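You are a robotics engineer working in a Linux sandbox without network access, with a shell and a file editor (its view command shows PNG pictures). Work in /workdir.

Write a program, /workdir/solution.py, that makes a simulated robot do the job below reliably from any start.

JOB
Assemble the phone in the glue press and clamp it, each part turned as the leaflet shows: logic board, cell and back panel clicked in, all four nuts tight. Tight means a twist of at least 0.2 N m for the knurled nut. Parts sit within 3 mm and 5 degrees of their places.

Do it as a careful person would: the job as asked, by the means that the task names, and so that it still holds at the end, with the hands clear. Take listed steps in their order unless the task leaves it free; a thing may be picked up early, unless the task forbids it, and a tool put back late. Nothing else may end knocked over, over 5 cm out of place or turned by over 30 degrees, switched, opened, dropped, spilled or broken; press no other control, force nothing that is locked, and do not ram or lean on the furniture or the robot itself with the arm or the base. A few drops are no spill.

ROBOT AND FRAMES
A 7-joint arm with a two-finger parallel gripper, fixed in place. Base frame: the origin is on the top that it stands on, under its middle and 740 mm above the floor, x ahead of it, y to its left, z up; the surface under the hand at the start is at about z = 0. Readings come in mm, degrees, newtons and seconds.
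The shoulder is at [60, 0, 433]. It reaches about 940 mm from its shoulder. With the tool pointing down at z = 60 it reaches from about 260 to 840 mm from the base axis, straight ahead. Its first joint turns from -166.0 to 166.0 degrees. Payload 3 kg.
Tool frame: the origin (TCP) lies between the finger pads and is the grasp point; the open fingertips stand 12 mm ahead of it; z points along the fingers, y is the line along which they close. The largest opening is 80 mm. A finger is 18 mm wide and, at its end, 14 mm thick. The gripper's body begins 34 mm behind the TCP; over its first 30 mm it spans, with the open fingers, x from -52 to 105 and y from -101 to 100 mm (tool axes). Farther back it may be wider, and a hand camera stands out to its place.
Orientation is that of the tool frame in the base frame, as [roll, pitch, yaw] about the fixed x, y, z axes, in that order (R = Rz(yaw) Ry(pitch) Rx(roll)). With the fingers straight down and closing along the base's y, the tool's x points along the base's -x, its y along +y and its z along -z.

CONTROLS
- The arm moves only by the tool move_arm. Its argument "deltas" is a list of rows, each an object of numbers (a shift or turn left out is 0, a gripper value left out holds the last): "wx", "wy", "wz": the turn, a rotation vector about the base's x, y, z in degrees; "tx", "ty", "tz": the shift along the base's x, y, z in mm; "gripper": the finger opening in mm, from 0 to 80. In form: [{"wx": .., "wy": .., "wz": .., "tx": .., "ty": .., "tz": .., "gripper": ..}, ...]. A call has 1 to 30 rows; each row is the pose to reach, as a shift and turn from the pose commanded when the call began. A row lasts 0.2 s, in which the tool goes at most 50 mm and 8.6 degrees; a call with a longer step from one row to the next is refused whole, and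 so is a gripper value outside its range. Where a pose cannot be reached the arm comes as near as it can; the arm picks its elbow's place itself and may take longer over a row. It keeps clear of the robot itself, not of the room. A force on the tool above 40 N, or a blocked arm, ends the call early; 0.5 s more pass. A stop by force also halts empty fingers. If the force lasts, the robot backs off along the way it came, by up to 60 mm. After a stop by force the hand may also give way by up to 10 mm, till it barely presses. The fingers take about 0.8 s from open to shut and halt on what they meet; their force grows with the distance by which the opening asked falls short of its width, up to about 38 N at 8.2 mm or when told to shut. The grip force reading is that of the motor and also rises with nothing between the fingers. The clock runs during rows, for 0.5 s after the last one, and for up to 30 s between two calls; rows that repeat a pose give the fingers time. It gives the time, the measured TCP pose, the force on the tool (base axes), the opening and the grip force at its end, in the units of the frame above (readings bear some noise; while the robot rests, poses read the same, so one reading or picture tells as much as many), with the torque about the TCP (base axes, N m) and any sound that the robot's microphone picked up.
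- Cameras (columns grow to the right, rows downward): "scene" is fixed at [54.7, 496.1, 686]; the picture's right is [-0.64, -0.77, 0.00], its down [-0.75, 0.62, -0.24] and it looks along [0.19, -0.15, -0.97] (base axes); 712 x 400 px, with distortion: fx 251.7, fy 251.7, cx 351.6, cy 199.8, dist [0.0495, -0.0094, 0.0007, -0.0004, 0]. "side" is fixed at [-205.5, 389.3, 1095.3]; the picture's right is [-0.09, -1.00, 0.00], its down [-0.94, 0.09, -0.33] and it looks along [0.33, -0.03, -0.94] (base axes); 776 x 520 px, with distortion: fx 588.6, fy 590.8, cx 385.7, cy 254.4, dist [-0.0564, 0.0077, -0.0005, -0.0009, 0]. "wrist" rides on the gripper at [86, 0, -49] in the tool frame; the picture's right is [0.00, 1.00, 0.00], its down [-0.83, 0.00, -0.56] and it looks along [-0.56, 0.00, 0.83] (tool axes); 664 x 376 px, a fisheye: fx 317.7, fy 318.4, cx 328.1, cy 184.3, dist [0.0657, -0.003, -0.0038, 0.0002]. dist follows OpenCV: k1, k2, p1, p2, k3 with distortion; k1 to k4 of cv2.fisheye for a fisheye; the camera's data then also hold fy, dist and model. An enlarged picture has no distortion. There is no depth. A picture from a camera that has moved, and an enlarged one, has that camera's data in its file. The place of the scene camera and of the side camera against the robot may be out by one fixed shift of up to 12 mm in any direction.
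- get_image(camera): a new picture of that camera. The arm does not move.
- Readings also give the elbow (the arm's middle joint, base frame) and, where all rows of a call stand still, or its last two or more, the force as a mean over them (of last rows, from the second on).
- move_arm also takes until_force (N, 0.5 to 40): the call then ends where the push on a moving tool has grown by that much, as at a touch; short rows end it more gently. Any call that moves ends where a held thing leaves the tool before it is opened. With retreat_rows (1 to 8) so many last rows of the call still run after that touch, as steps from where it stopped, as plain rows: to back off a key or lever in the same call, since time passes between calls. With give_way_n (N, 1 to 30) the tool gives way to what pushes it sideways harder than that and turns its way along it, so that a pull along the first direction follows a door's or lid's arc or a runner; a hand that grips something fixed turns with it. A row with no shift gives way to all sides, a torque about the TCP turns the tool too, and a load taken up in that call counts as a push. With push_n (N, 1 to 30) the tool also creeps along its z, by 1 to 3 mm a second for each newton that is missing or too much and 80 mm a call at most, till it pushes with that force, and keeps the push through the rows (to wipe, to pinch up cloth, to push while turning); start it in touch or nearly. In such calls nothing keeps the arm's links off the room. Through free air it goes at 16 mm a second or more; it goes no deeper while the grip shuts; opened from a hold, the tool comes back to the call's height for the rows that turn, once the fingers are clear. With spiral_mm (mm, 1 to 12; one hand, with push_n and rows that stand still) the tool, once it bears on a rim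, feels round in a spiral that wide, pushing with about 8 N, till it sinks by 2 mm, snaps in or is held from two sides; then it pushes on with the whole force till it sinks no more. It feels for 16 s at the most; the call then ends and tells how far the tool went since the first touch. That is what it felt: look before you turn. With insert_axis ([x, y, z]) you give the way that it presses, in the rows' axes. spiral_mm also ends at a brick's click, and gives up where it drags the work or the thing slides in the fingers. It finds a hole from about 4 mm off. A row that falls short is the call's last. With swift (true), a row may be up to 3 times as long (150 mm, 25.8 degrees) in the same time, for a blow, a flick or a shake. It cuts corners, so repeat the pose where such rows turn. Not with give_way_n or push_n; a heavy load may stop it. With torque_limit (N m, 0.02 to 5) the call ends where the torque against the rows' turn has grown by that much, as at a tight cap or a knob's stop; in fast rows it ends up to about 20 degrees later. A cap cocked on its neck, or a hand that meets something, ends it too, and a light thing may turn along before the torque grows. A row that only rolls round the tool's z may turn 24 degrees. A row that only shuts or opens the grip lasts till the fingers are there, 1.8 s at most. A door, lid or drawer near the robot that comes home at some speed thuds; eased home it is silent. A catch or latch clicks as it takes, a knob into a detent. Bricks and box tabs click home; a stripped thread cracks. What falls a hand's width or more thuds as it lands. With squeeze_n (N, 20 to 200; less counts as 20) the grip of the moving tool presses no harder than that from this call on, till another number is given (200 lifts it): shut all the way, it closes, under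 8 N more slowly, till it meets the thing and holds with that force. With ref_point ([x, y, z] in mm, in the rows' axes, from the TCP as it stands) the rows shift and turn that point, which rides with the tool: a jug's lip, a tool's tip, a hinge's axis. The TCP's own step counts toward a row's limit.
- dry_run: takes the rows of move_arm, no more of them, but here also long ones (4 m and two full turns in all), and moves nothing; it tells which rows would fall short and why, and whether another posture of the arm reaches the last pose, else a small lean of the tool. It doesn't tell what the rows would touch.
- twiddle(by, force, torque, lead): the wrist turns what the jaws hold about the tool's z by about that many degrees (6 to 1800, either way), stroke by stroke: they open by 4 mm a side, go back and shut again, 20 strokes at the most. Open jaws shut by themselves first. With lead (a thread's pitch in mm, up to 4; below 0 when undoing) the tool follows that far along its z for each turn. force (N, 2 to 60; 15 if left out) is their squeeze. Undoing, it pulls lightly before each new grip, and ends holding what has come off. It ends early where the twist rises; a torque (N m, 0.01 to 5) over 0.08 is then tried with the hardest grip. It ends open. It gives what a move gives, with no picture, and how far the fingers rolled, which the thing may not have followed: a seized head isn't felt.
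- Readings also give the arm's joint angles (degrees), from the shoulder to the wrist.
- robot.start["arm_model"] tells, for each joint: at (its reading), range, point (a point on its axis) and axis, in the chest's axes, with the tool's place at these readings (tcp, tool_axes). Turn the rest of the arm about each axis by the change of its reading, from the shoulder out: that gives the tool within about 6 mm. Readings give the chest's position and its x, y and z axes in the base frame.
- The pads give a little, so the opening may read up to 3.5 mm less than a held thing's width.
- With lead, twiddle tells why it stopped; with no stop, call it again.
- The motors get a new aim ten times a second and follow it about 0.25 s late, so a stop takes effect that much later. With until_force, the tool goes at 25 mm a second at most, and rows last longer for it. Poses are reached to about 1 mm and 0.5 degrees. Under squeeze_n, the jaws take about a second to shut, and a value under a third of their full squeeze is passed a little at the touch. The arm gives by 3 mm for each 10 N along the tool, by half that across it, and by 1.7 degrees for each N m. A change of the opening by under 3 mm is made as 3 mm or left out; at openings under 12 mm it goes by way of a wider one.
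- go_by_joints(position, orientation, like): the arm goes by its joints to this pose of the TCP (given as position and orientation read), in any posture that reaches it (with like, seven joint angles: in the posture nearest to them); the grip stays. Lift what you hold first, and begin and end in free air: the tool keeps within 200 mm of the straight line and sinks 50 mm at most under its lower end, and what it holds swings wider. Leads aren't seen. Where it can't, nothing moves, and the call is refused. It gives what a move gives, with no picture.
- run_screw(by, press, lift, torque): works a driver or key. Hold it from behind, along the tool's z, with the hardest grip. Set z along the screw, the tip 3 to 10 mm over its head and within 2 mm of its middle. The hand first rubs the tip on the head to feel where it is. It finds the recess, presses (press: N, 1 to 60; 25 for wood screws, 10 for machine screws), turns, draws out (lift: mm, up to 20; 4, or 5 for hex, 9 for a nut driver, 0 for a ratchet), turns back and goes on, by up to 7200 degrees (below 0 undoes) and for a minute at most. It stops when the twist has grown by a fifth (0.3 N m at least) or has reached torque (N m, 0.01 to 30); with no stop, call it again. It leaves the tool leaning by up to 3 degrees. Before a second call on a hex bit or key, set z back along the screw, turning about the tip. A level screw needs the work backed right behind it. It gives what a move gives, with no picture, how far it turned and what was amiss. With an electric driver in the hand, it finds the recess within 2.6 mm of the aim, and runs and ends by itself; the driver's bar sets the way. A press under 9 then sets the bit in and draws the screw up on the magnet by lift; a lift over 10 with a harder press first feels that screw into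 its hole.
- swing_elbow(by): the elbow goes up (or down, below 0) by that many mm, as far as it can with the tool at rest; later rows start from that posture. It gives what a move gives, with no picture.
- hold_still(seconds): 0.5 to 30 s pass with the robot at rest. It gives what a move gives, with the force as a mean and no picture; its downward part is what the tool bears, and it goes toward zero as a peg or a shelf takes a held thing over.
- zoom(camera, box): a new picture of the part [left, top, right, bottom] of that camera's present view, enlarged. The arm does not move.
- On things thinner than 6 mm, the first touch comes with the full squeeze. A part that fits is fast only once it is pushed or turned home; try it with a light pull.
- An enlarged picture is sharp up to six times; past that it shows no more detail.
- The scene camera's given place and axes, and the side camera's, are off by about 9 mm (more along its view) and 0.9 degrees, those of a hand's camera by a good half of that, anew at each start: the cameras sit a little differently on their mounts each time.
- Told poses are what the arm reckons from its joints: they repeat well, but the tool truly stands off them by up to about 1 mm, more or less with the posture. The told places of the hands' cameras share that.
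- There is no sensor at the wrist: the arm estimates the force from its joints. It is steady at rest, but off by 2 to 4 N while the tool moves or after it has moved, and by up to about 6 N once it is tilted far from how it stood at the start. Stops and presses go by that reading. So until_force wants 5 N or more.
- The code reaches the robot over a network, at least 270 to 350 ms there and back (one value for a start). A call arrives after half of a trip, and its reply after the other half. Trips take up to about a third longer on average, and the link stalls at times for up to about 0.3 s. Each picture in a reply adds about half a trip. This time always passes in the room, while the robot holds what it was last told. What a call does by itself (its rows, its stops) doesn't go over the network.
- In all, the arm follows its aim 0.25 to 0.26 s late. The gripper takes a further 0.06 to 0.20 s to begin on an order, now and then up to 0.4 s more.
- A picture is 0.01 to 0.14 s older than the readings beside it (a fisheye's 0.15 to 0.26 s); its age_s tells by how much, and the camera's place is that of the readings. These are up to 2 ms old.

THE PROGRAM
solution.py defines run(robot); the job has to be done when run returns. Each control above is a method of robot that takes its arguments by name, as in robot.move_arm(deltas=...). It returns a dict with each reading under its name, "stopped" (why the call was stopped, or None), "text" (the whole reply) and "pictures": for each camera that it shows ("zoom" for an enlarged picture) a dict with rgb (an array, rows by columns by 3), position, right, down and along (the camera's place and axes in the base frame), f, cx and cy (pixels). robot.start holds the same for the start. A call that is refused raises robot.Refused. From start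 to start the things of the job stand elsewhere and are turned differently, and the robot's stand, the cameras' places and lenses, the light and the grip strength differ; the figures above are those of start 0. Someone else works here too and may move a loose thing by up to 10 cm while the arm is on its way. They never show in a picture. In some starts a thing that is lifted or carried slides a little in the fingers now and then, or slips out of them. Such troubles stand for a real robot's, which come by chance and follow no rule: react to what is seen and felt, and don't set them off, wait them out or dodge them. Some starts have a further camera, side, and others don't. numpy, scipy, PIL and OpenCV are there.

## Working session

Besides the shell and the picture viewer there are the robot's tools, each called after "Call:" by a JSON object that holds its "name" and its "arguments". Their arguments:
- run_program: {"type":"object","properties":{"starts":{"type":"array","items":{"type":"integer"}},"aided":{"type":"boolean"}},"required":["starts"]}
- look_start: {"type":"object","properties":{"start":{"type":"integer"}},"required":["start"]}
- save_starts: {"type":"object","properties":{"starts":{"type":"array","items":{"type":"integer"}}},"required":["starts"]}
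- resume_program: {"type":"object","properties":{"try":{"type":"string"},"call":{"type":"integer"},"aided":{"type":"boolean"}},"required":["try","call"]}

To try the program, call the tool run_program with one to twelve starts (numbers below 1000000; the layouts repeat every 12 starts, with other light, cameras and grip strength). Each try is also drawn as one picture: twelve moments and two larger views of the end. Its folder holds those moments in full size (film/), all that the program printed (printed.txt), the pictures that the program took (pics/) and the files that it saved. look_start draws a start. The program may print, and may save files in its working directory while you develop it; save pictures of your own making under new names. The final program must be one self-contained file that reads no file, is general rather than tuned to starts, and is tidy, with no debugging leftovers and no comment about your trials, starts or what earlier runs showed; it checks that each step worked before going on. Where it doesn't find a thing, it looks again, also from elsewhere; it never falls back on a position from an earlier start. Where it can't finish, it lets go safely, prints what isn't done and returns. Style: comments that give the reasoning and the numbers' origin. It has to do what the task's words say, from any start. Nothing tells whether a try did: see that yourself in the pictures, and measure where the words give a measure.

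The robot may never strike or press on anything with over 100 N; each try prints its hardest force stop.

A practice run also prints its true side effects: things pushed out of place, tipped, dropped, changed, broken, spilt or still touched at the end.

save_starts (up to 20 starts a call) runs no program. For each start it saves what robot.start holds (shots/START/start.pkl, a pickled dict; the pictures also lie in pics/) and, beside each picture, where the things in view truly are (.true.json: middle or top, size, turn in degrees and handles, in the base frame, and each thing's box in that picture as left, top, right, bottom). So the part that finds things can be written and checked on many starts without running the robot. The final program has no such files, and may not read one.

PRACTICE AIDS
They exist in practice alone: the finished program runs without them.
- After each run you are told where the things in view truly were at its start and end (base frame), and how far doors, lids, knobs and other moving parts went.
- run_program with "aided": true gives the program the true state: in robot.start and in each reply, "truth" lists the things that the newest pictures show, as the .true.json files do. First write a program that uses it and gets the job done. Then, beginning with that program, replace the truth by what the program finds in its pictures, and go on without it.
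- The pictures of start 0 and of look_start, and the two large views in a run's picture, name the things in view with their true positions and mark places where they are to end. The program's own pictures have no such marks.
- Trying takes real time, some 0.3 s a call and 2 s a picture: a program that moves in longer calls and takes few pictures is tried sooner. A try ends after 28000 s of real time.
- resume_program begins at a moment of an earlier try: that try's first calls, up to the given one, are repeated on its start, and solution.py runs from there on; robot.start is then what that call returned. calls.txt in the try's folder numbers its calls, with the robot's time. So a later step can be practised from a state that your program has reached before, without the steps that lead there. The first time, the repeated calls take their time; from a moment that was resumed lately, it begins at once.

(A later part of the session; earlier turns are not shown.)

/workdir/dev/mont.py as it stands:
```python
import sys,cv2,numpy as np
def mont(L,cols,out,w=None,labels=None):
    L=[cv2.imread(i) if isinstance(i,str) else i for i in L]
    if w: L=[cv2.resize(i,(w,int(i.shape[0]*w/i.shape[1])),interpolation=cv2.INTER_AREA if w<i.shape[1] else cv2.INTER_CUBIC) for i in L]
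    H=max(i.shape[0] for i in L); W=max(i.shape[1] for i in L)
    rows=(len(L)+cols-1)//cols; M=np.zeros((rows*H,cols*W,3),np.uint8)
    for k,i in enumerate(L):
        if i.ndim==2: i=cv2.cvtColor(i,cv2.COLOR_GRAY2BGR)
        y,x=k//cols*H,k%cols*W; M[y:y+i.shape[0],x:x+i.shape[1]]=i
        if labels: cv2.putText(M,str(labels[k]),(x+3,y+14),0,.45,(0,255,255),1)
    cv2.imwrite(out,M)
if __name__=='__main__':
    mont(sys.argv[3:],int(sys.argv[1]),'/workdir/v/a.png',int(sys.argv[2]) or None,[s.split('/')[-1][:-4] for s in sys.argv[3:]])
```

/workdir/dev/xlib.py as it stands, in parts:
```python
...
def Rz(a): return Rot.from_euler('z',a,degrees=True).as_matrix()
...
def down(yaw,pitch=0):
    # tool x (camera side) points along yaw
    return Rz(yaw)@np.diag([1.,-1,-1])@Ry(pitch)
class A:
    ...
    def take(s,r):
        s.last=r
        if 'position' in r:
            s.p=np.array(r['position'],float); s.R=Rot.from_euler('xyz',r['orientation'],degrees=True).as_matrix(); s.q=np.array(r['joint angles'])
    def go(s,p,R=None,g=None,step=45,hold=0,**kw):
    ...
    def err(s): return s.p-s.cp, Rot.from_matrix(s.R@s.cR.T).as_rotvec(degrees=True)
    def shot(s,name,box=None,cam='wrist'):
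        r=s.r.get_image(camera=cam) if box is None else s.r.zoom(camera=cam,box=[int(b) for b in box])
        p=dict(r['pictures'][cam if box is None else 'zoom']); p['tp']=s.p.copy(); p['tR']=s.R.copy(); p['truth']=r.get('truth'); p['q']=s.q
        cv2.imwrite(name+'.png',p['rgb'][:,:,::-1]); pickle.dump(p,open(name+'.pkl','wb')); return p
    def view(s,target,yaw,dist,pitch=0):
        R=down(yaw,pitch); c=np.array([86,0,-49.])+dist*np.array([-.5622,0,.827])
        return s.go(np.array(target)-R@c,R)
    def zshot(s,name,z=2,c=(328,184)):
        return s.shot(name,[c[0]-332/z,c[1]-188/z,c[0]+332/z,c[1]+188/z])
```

```bash
cd /workdir; sed -n 45,56p runs/004_start1/calls.txt; cat > dev/x2.py <<'E'
def canon(p,R):
    j1=np.degrees(np.arctan2(p[1],p[0]-60)); yaw=np.degrees(np.arctan2(R[1,1],R[0,1]))-270
    j7=(j1+180-yaw+209)%360-209
    return [float(j1),20,0,120,0,40,float(j7)]
def run(robot):
    a=A(robot)
    T={t['name']:t for t in robot.start['truth']}
    def jview(target,yaw,dist,pitch=0):
        R=down(yaw,pitch); c=np.array([86,0,-49.])+dist*np.array([-.5622,0,.827]); p=np.array(target)-R@c
        return jgo(p,R)
    def jgo(p,R):
        t=time.time(); t1=a.last['time']
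        r=robot.go_by_joints(position=list(map(float,p)),orientation=Rot.from_matrix(R).as_euler('xyz',degrees=True).tolist(),like=canon(p,R)); a.take(r); a.cp=np.array(p,float); a.cR=R
        print('J',a.err(),a.q,round(r['time']-t1,1),round(time.time()-t,1),r['stopped'])
    def settle():
        e=a.err(); a.take(robot.hold_still(seconds=0.5)); print('  settle',e[0],a.err())
    a.go(a.p+[0,0,60])
    P=np.array([448,122,20.])
    jgo([420,60,300],down(200))
    for i,(yaw,d,pitch,z) in enumerate([(225,300,0,2.4),(135,300,0,2.4),(315,300,0,2.4),(45,300,0,2.4),(225,200,0,1.6),(135,190,0,1.6),(315,190,0,1.6),(225,200,34,1.6),(225,400,20,3)]):
        jview(P,yaw,d,pitch); settle()
        a.zshot('P%d'%i,z)
    # guide details
    c=P+Rz(-135)@[-58,25,5]
    for i,(yaw,d,pitch) in enumerate([(225,180,0),(135,180,0),(225,150,34)]):
        a.view(c,yaw,d,pitch); settle(); a.zshot('G%d'%i,5)
    jgo([560,180,200],down(222))
    c=np.array(T['phone chassis']['centre'])
    for i,(yaw,d,pitch,z) in enumerate([(222,150,34,2),(222,170,0,2),(132,170,0,2),(312,170,0,2)]):
        jview(c,yaw,d,pitch); settle(); a.zshot('C%d'%i,z)
    jview(c+Rz(-138)@[-45,10,0],222,150,0); settle(); a.zshot('C4',4)
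    a.view(c+Rz(-138)@[-45,10,0],222,150,-15); settle(); a.zshot('C5',4)
    for n,z in [('rear camera',6),('buzzer motor',6),('ringer speaker',6),('port board',6),('logic board',5),('pouch cell',3),('back panel',2)]:
        for j,(yaw,d,pitch) in enumerate([(222,160,0 if z>3 else -10),(222,170,-30)]):
            a.view(T[n]['centre'],yaw,d,pitch); settle(); a.zshot(n[0]+n.split()[-1]+str(j),z)
    jgo([520,380,150],down(220))
    a.go([480,400,60],down(220),g=0,hold=3); a.zshot('F0',4,(328,320)); a.shot('F1')
    a.go([480,400,20]); settle()
    r=a.go([480,400,0],until_force=6); print(r['text']); settle(); print(a.last['ft_force'])
    a.go([480,400,40],g=20); settle(); a.zshot('F2',3,(328,300))
    p=np.array([480,400,40.])
    for d in [.2,.2,.2,.2,.2,-.2,-.2,-.2,-.2,-.2,1,-1]:
        p=p+[d,0,0]; a.go(p); print(p,a.p); settle()
    print(robot.dry_run(deltas=[dict(tx=500)]))
    r=a.go([900,400,40]); print(r['text'])
E
cat dev/xlib.py dev/x2.py > solution.py
```

```text
45 60.8 s zoom
46 62.6 s move_arm
47 62.8 s zoom
48 64.8 s move_arm
49 65.1 s zoom
50 66.9 s move_arm
51 67.2 s zoom
52 70.9 s move_arm
53 71.2 s zoom
54 73.5 s move_arm
55 73.8 s zoom
56 76.3 s move_arm
```

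Call:
{"name": "run_program", "arguments": {"starts": [13], "aided": true}}

```text
start 13: the program crashed; ended at 71 s after 40 calls; force stops 0; side effects: none; picture: runs/005_start13/film.png
truly, at the start (base frame, mm): phone chassis middle [682.0, 224.0, 20.0], turned -138.0 degrees; rear camera middle [611.0, 363.0, 18.0], turned -138.0 degrees; buzzer motor middle [567.0, 323.0, 18.0], turned -138.0 degrees; ringer speaker middle [648.0, 322.0, 18.0], turned -138.0 degrees; port board middle [607.0, 278.0, 18.0], turned -138.0 degrees; pressure plate middle [383.0, -114.0, 21.0], turned -135.0 degrees; clamp bar middle [324.0, 2.0, 21.0], turned -135.0 degrees; clamp bar middle [274.0, -48.0, 21.0], turned -135.0 degrees; stop sleeve middle [308.0, -391.0, 12.0], turned -63.0 degrees; stop sleeve middle [324.0, -354.0, 12.0], turned 73.0 degrees; stop sleeve middle [225.0, -216.0, 20.0], turned 83.0 degrees; stop sleeve middle [509.0, -56.0, 12.0], turned 39.0 degrees; logic board middle [667.0, 406.0, 18.0], turned -138.0 degrees; pouch cell middle [729.0, 448.0, 18.0], turned -138.0 degrees; back panel middle [801.0, 331.0, 17.0], turned -138.0 degrees; knurled nut middle [374.0, 216.0, 7.0], turned 47.0 degrees
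truly, at the end (base frame, mm): phone chassis middle [682.0, 224.0, 20.0], turned -138.0 degrees; rear camera middle [611.0, 363.0, 18.0], turned -138.0 degrees; buzzer motor middle [567.0, 323.0, 18.0], turned -138.0 degrees; ringer speaker middle [648.0, 322.0, 18.0], turned -138.0 degrees; port board middle [607.0, 278.0, 18.0], turned -138.0 degrees; pressure plate middle [383.0, -114.0, 21.0], turned -135.0 degrees; clamp bar middle [324.0, 2.0, 21.0], turned -135.0 degrees; clamp bar middle [274.0, -48.0, 21.0], turned -135.0 degrees; stop sleeve middle [308.0, -391.0, 12.0], turned -63.0 degrees; stop sleeve middle [324.0, -354.0, 12.0], turned 73.0 degrees; stop sleeve middle [225.0, -216.0, 20.0], turned 83.0 degrees; stop sleeve middle [509.0, -56.0, 12.0], turned 39.0 degrees; logic board middle [667.0, 406.0, 18.0], turned -138.0 degrees; pouch cell middle [729.0, 448.0, 18.0], turned -138.0 degrees; back panel middle [801.0, 331.0, 17.0], turned -138.0 degrees; knurled nut middle [374.0, 216.0, 7.0], turned 47.0 degrees
 -0.2 ]), array([0.14, 0.  , 0.1 ])) [  -0.3   12.    21.2  141.    -8.9   28.  -196.8] 3.5 0.9 None
  settle [ 0.25 -0.05 -0.2 ] (array([ 0.15, -0.25, -0.3 ]), array([0.14, 0.  , 0.  ]))
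J (array([-0.3, -0.2,  0.5]), array([-0.14, -0.14,  0.  ])) [ 38.9  17.2 -16.1 155.6  30.4   9.  -51.7] 5.0 1.5 None
  settle [-0.3 -0.2  0.5] (array([-0.2, -0.1,  0.5]), array([-0.14, -0.14,  0.1 ]))
J (array([-0.28, -0.12,  0.17]), array([ 0.07, -0.07, -0.1 ])) [ 42.3  20.1 -15.  152.5  32.8   9.5  40.9] 3.9 1.0 None
  settle [-0.28 -0.12  0.17] (array([-0.18, -0.22,  0.27]), array([ 0.07, -0.07,  0.  ]))
J (array([-0.22,  0.42, -0.23]), array([-0.14, -0.  ,  0.2 ])) [   0.1   20.8   10.3  150.   -21.8   10.2 -104. ] 5.1 1.4 None
  settle [-0.22  0.42 -0.23] (array([-0.32,  0.32, -0.23]), array([-0.14, -0.  ,  0.1 ]))
J (array([0.07, 0.07, 0.41]), array([ 0.06,  0.06, -0.16])) [ 37.8  32.4 -13.5 122.4  -4.8  58.2 -16.9] 3.7 1.0 None
  settle [0.07 0.07 0.41] (array([ 0.17, -0.03,  0.41]), array([ 0.12,  0.12, -0.11]))
J (array([-0.17,  0.03, -0.01]), array([ 0.14, -0.14, -0.1 ])) [ 20.9 -11.1  -2.  144.5  -9.8  64.9 -20.3] 2.9 0.8 None
  settle [-0.17  0.03 -0.01] (array([-0.17, -0.07, -0.31]), array([ 0.07, -0.07, -0.1 ]))
  settle [-0.04 -0.29 -0.16] (array([-0.14, -0.29, -0.16]), array([-0. , -0. , -0.1]))
  settle [ 0.26  0.12 -0.26] (array([ 0.16, -0.18, -0.36]), array([0.14, 0.14, 0.  ]))
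  settle [-0.04  0.01 -0.19] (array([-0.04,  0.31, -0.09]), array([ 0.07, -0.07, -0.  ]))
J (array([ 0. , -0.4, -0.1]), array([ 0.28, -0.01,  0.  ])) [ 26.3  19.9  -6.2 131.2   4.8  29.  -25.7] 2.5 0.7 None
Traceback (most recent call last):
  File "solution.py", line 71, in run
    jview(c,yaw,d,pitch); settle(); a.zshot('C%d'%i,z)
    ~~~~~^^^^^^^^^^^^^^^
  File "solution.py", line 51, in jview
    return jgo(p,R)
  File "solution.py", line 54, in jgo
    r=robot.go_by_joints(position=list(map(float,p)),orientation=Rot.from_matrix(R).as_euler('xyz',degrees=True).tolist(),like=canon(p,R)); a.take(r); a.cp=np.array(p,float); a.cR=R
Refused: it found no way there; nothing moved
```

```bash
cd /workdir; sed 's/array//g' runs/005*/printed.txt | cut -c1-600 | head -150
```

```text
J (([0.1, 0.3, 0. ]), ([-0.09, -0.03,  0.  ])) [-11.6 -20.4  23.2 160.7  12.5  38.8 -19.5] 3.0 0.9 None
J (([ 0.15,  0.15, -0.2 ]), ([-0.07,  0.07,  0.  ])) [-27.8 -10.5  44.3 167.2  20.   21.6 -47.8] 1.7 0.5 None
  settle [ 0.15  0.15 -0.2 ] (([ 0.25,  0.15, -0.2 ]), ([-0.07,  0.07, -0.1 ]))
J (([-0.05,  0.25, -0.1 ]), ([ 0. , -0. , -0.1])) [ 20.2  -2.4   8.8 160.7   1.   21.7  73.2] 4.6 1.2 None
  settle [-0.05  0.25 -0.1 ] (([0.05, 0.15, 0.  ]), ([ 0. , -0. , -0.1]))
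J (([ 0.05, -0.35, -0.2 ]), ([-0. ,  0. , -0.1])) [   2.2    7.3    5.6  147.    -1.7   25.7 -125.6] 6.4 1.8 None
  settle [ 0.05 -0.35 -0.2 ] (([ 0.15, -0.25, -0.1 ]), ([-0. ,  0. , -0.1]))
J (([ 0.25, -0.05, -0.2 ]), ([0.14, 0.  , 0.1 ])) [  -0.3   12.    21.2  141.    -8.9   28.  -196.8] 3.5 0.9 None
  settle [ 0.25 -0.05 -0.2 ] (([ 0.15, -0.25, -0.3 ]), ([0.14, 0.  , 0.  ]))
J (([-0.3, -0.2,  0.5]), ([-0.14, -0.14,  0.  ])) [ 38.9  17.2 -16.1 155.6  30.4   9.  -51.7] 5.0 1.5 None
  settle [-0.3 -0.2  0.5] (([-0.2, -0.1,  0.5]), ([-0.14, -0.14,  0.1 ]))
J (([-0.28, -0.12,  0.17]), ([ 0.07, -0.07, -0.1 ])) [ 42.3  20.1 -15.  152.5  32.8   9.5  40.9] 3.9 1.0 None
  settle [-0.28 -0.12  0.17] (([-0.18, -0.22,  0.27]), ([ 0.07, -0.07,  0.  ]))
J (([-0.22,  0.42, -0.23]), ([-0.14, -0.  ,  0.2 ])) [   0.1   20.8   10.3  150.   -21.8   10.2 -104. ] 5.1 1.4 None
  settle [-0.22  0.42 -0.23] (([-0.32,  0.32, -0.23]), ([-0.14, -0.  ,  0.1 ]))
J (([0.07, 0.07, 0.41]), ([ 0.06,  0.06, -0.16])) [ 37.8  32.4 -13.5 122.4  -4.8  58.2 -16.9] 3.7 1.0 None
  settle [0.07 0.07 0.41] (([ 0.17, -0.03,  0.41]), ([ 0.12,  0.12, -0.11]))
J (([-0.17,  0.03, -0.01]), ([ 0.14, -0.14, -0.1 ])) [ 20.9 -11.1  -2.  144.5  -9.8  64.9 -20.3] 2.9 0.8 None
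  settle [-0.17  0.03 -0.01] (([-0.17, -0.07, -0.31]), ([ 0.07, -0.07, -0.1 ]))
  settle [-0.04 -0.29 -0.16] (([-0.14, -0.29, -0.16]), ([-0. , -0. , -0.1]))
  settle [ 0.26  0.12 -0.26] (([ 0.16, -0.18, -0.36]), ([0.14, 0.14, 0.  ]))
  settle [-0.04  0.01 -0.19] (([-0.04,  0.31, -0.09]), ([ 0.07, -0.07, -0.  ]))
J (([ 0. , -0.4, -0.1]), ([ 0.28, -0.01,  0.  ])) [ 26.3  19.9  -6.2 131.2   4.8  29.  -25.7] 2.5 0.7 None
Traceback (most recent call last):
  File "solution.py", line 71, in run
    jview(c,yaw,d,pitch); settle(); a.zshot('C%d'%i,z)
    ~~~~~^^^^^^^^^^^^^^^
  File "solution.py", line 51, in jview
    return jgo(p,R)
  File "solution.py", line 54, in jgo
    r=robot.go_by_joints(position=list(map(float,p)),orientation=Rot.from_matrix(R).as_euler('xyz',degrees=True).tolist(),like=canon(p,R)); a.take(r); a.cp=np.(p,float); a.cR=R
Refused: it found no way there; nothing moved
```

```bash
cd /workdir; python3 - <<'E'
s=open('dev/x2.py').read()
i=s.index("    for i,(yaw,d,pitch,z) in enumerate([(225,300"); j=s.index("    jgo([560,180,200]")
s=s[:i]+s[j:]
s=s.replace("(222,150,34,2),(222,170,0,2)","(132,150,34,2),(222,170,0,2)")
s=s.replace("print('  settle',e[0],a.err())","pass").replace("print('J',a.err(),a.q,round(r['time']-t1,1),round(time.time()-t,1),r['stopped'])","")
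s=s.replace("print(p,a.p); settle()","q=a.p; settle(); print(p,q,a.p)")
s=s.replace("    r=a.go([900,400,40]); print(r['text'])","    r=a.go([900,400,40]); print(r['text'][:400]); a.cp=a.p.copy(); a.cR=a.R.copy(); a.go([480,400,100],down(220)); print(a.err())\n    a.go([420,60,200],down(200))\n    for n,c in [('S',[509,-56,12]),('N',[374,216,7]),('B',[324,2,21]),('Q',[383,-114,21])]:\n        for j,(yaw,d,pitch) in enumerate([(135,170,0),(135,170,-25)] if n!='N' else [(200,170,0),(200,170,-30)]):\n            a.view(c,yaw,d,pitch); settle(); a.zshot(n+str(j),6 if n in 'SN' else 2)")
open('dev/x3.py','w').write(s)
E
cat dev/xlib.py dev/x3.py > solution.py
```

```text
(no output)
```

Call:
{"name": "run_program", "arguments": {"starts": [13], "aided": true}}

```text
start 13: the program ran to its end; ended at 179 s after 126 calls; force stops 0; side effects: none; picture: runs/006_start13/film.png
truly, at the start (base frame, mm): phone chassis middle [682.0, 224.0, 20.0], turned -138.0 degrees; rear camera middle [611.0, 363.0, 18.0], turned -138.0 degrees; buzzer motor middle [567.0, 323.0, 18.0], turned -138.0 degrees; ringer speaker middle [648.0, 322.0, 18.0], turned -138.0 degrees; port board middle [607.0, 278.0, 18.0], turned -138.0 degrees; pressure plate middle [383.0, -114.0, 21.0], turned -135.0 degrees; clamp bar middle [324.0, 2.0, 21.0], turned -135.0 degrees; clamp bar middle [274.0, -48.0, 21.0], turned -135.0 degrees; stop sleeve middle [308.0, -391.0, 12.0], turned -63.0 degrees; stop sleeve middle [324.0, -354.0, 12.0], turned 73.0 degrees; stop sleeve middle [225.0, -216.0, 20.0], turned 83.0 degrees; stop sleeve middle [509.0, -56.0, 12.0], turned 39.0 degrees; logic board middle [667.0, 406.0, 18.0], turned -138.0 degrees; pouch cell middle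 [729.0, 448.0, 18.0], turned -138.0 degrees; back panel middle [801.0, 331.0, 17.0], turned -138.0 degrees; knurled nut middle [374.0, 216.0, 7.0], turned 47.0 degrees
truly, at the end (base frame, mm): phone chassis middle [682.0, 224.0, 20.0], turned -138.0 degrees; rear camera middle [611.0, 363.0, 18.0], turned -138.0 degrees; buzzer motor middle [567.0, 323.0, 18.0], turned -138.0 degrees; ringer speaker middle [648.0, 322.0, 18.0], turned -138.0 degrees; port board middle [607.0, 278.0, 18.0], turned -138.0 degrees; pressure plate middle [383.0, -114.0, 21.0], turned -135.0 degrees; clamp bar middle [324.0, 2.0, 21.0], turned -135.0 degrees; clamp bar middle [274.0, -48.0, 21.0], turned -135.0 degrees; stop sleeve middle [308.0, -391.0, 12.0], turned -63.0 degrees; stop sleeve middle [324.0, -354.0, 12.0], turned 73.0 degrees; stop sleeve middle [225.0, -216.0, 20.0], turned 83.0 degrees; stop sleeve middle [509.0, -56.0, 12.0], turned 39.0 degrees; logic board middle [667.0, 406.0, 18.0], turned -138.0 degrees; pouch cell middle [729.0, 448.0, 18.0], turned -138.0 degrees; back panel middle [801.0, 331.0, 17.0], turned -138.0 degrees; knurled nut middle [374.0, 216.0, 7.0], turned 47.0 degrees
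.0, 18.0], 'size': [13.0, 13.0, 5.0], 'yaw': -138.0, 'tilt': 0, 'foot_top_z': [16.0, 21.0]}, {'name': 'buzzer motor', 'centre': [567.0, 323.0, 18.0], 'size': [17.0, 13.0, 4.0], 'yaw': -138.0, 'tilt': 0, 'foot_top_z': [16.0, 20.0]}, {'name': 'ringer speaker', 'centre': [648.0, 322.0, 18.0], 'size': [17.0, 20.0, 5.0], 'yaw': -138.0, 'tilt': 0, 'foot_top_z': [16.0, 21.0]}, {'name': 'port board', 'centre': [607.0, 278.0, 18.0], 'size': [17.0, 30.0, 4.0], 'yaw': -138.0, 'tilt': 0, 'foot_top_z': [16.0, 20.0]}, {'name': 'pressure plate', 'centre': [383.0, -114.0, 21.0], 'size': [123.0, 57.0, 10.0], 'yaw': -135.0, 'tilt': 0, 'foot_top_z': [16.0, 26.0]}, {'name': 'clamp bar', 'centre': [324.0, 2.0, 21.0], 'size': [20.0, 118.0, 10.0], 'yaw': -135.0, 'tilt': 0, 'foot_top_z': [16.0, 26.0]}, {'name': 'clamp bar', 'centre': [274.0, -48.0, 21.0], 'size': [20.0, 118.0, 10.0], 'yaw': -135.0, 'tilt': 0, 'foot_top_z': [16.0, 26.0]}, {'name': 'stop sleeve', 'centre': [308.0, -391.0, 12.0], 'size': [15.0, 15.0, 23.0], 'yaw': -63.0, 'tilt': 0, 'foot_top_z': [0.0, 23.0]}, {'name': 'stop sleeve', 'centre': [324.0, -354.0, 12.0], 'size': [15.0, 15.0, 23.0], 'yaw': 73.0, 'tilt': 0, 'foot_top_z': [0.0, 23.0]}, {'name': 'stop sleeve', 'centre': [225.0, -216.0, 20.0], 'size': [15.0, 15.0, 23.0], 'yaw': 83.0, 'tilt': 0, 'foot_top_z': [8.0, 31.0]}, {'name': 'stop sleeve', 'centre': [509.0, -56.0, 12.0], 'size': [15.0, 15.0, 23.0], 'yaw': 39.0, 'tilt': 0, 'foot_top_z': [0.0, 23.0]}, {'name': 'logic board', 'centre': [667.0, 406.0, 18.0], 'size': [33.0, 37.0, 4.0], 'yaw': -138.0, 'tilt': 0, 'foot_top_z': [16.0, 20.0]}, {'name': 'pouch cell', 'centre': [729.0, 448.0, 18.0], 'size': [63.0, 53.0, 5.0], 'yaw': -138.0, 'tilt': 0, 'foot_top_z': [16.0, 21.0]}, {'name': 'back panel', 'centre': [801.0, 331.0, 17.0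], 'size': [124.0, 58.0, 2.0], 'yaw': -138.0, 'tilt': 0, 'foot_top_z': [16.0, 18.0]}, {'name': 'knurled nut', 'centre': [374.0, 216.0, 7.0], 'size': [26.0, 26.0, 13.0], 'yaw': 47.0, 'tilt': 0, 'foot_top_z': [0.0, 13.0]}], 'pictures': {}}
time: 136.9
position: [733.0, 399.7, 40.5]
orientation: [-179.9, -0.1, -140.0]
ft_force: [-0.2, 0.4, 0.2]
wrist_torque: [-0.19, 0.09, -0.04]
finger_gap: 20.1
grasp_force: 0.1
joint angles: [30.6, 90.6, 0.6, 26.3, -0.7, 63.2, -9.1]
elbow: [330.9, 161.0, 347.0]
out of reach, approached as far as the arm can: row 7 (row 7: the arm is stretched; short by 41.0 mm and 0.0 degrees)
joints allow a turn ab
(array([ 0.4, -0.2,  0.6]), array([ 0.04, -0.36, -0.1 ]))
```

```bash
cd /workdir; sed 's/array//g' runs/006*/printed.txt | cut -c1-400 | head -45
```

```text
STOP stopped in row 1: the force on the tool changed by as much as was asked; the commanded pose now lies on the row's line, as far along as the tool got
time: 99.1
position: [480.2, 399.4, 11.9]
orientation: [-180.0, -0.2, -140.2]
ft_force: [-0.3, 1.3, 1.2]
wrist_torque: [-0.09, 0.04, 0.03]
finger_gap: 0.0
grasp_force: 27.8
joint angles: [43.6, 52.2, 0.0, 110.6, 0.1, 17.5, 3.6]
elbow: [276.8, 207.1, 561.9]
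joints allow a turn about the tool's z of: [150.0, -250.0]
chest position: [0.1, 0.0, 432.8]
chest axes: [[1.0, 0.0, 0.0], [0.0, 1.0, 0.0], [0.0, 0.0, 1.0]]
stopped in row 1: the force on the tool changed by as much as was asked; the commanded pose now lies on the row's line, as far along as the tool got
[-0.2, 1.3, 0.9]
[480.2 400.   40. ] [479.3 400.6  40.1] [479.3 400.6  40.1]
[480.4 400.   40. ] [480.5 401.3  40.2] [480.5 401.3  40.3]
[480.6 400.   40. ] [480.5 401.3  40.3] [480.4 401.3  40.3]
[480.8 400.   40. ] [480.5 401.3  40.3] [480.4 401.3  40.3]
[481. 400.  40.] [480.5 400.4  40. ] [480.7 400.3  40.1]
[480.8 400.   40. ] [480.7 400.3  40.2] [480.7 400.3  40.1]
[480.6 400.   40. ] [480.7 400.3  40.1] [480.7 400.3  40.1]
[480.4 400.   40. ] [480.3 401.2  40. ] [480.3 401.2  40. ]
[480.2 400.   40. ] [480.3 401.2  40. ] [480.3 401.2  40. ]
[480. 400.  40.] [479.9 400.7  40.3] [479.9 400.5  40.1]
[481. 400.  40.] [480.7 401.1  39.9] [480.7 401.1  39.9]
[480. 400.  40.] [479.5 400.6  39.7] [479.5 400.6  39.7]
{'stopped': None, 'text': 'would fall short: row 1 (row 1: the arm is stretched; short by 247.0 mm and 0.0 degrees; no clear posture reaches the last pose from here)', 'would fall short': 'row 1 (row 1: the arm is stretched; short by 247.0 mm and 0.0 degrees; no clear posture reaches the last pose from here)', 'truth': [{'name': 'phone chassis', 'centre': [682.0, 224.0, 20.0], 'size': [124.0, 58.0
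time: 136.9
position: [733.0, 399.7, 40.5]
orientation: [-179.9, -0.1, -140.0]
ft_force: [-0.2, 0.4, 0.2]
wrist_torque: [-0.19, 0.09, -0.04]
finger_gap: 20.1
grasp_force: 0.1
joint angles: [30.6, 90.6, 0.6, 26.3, -0.7, 63.2, -9.1]
elbow: [330.9, 161.0, 347.0]
out of reach, approached as far as the arm can: row 7 (row 7: the arm is stretched; short by 41.0 mm and 0.0 degrees)
joints allow a turn ab
(([ 0.4, -0.2,  0.6]), ([ 0.04, -0.36, -0.1 ]))
```

```bash
cd /workdir/runs/; python3 ../dev/mont.py 3 540 006*/F0.png 006*/F2.png 005*/G0.png 005*/G1.png 005*/G2.png 006*/C0.png 006*/C4.png 006*/C5.png 006*/S1.png
```

```text
(no output)
```

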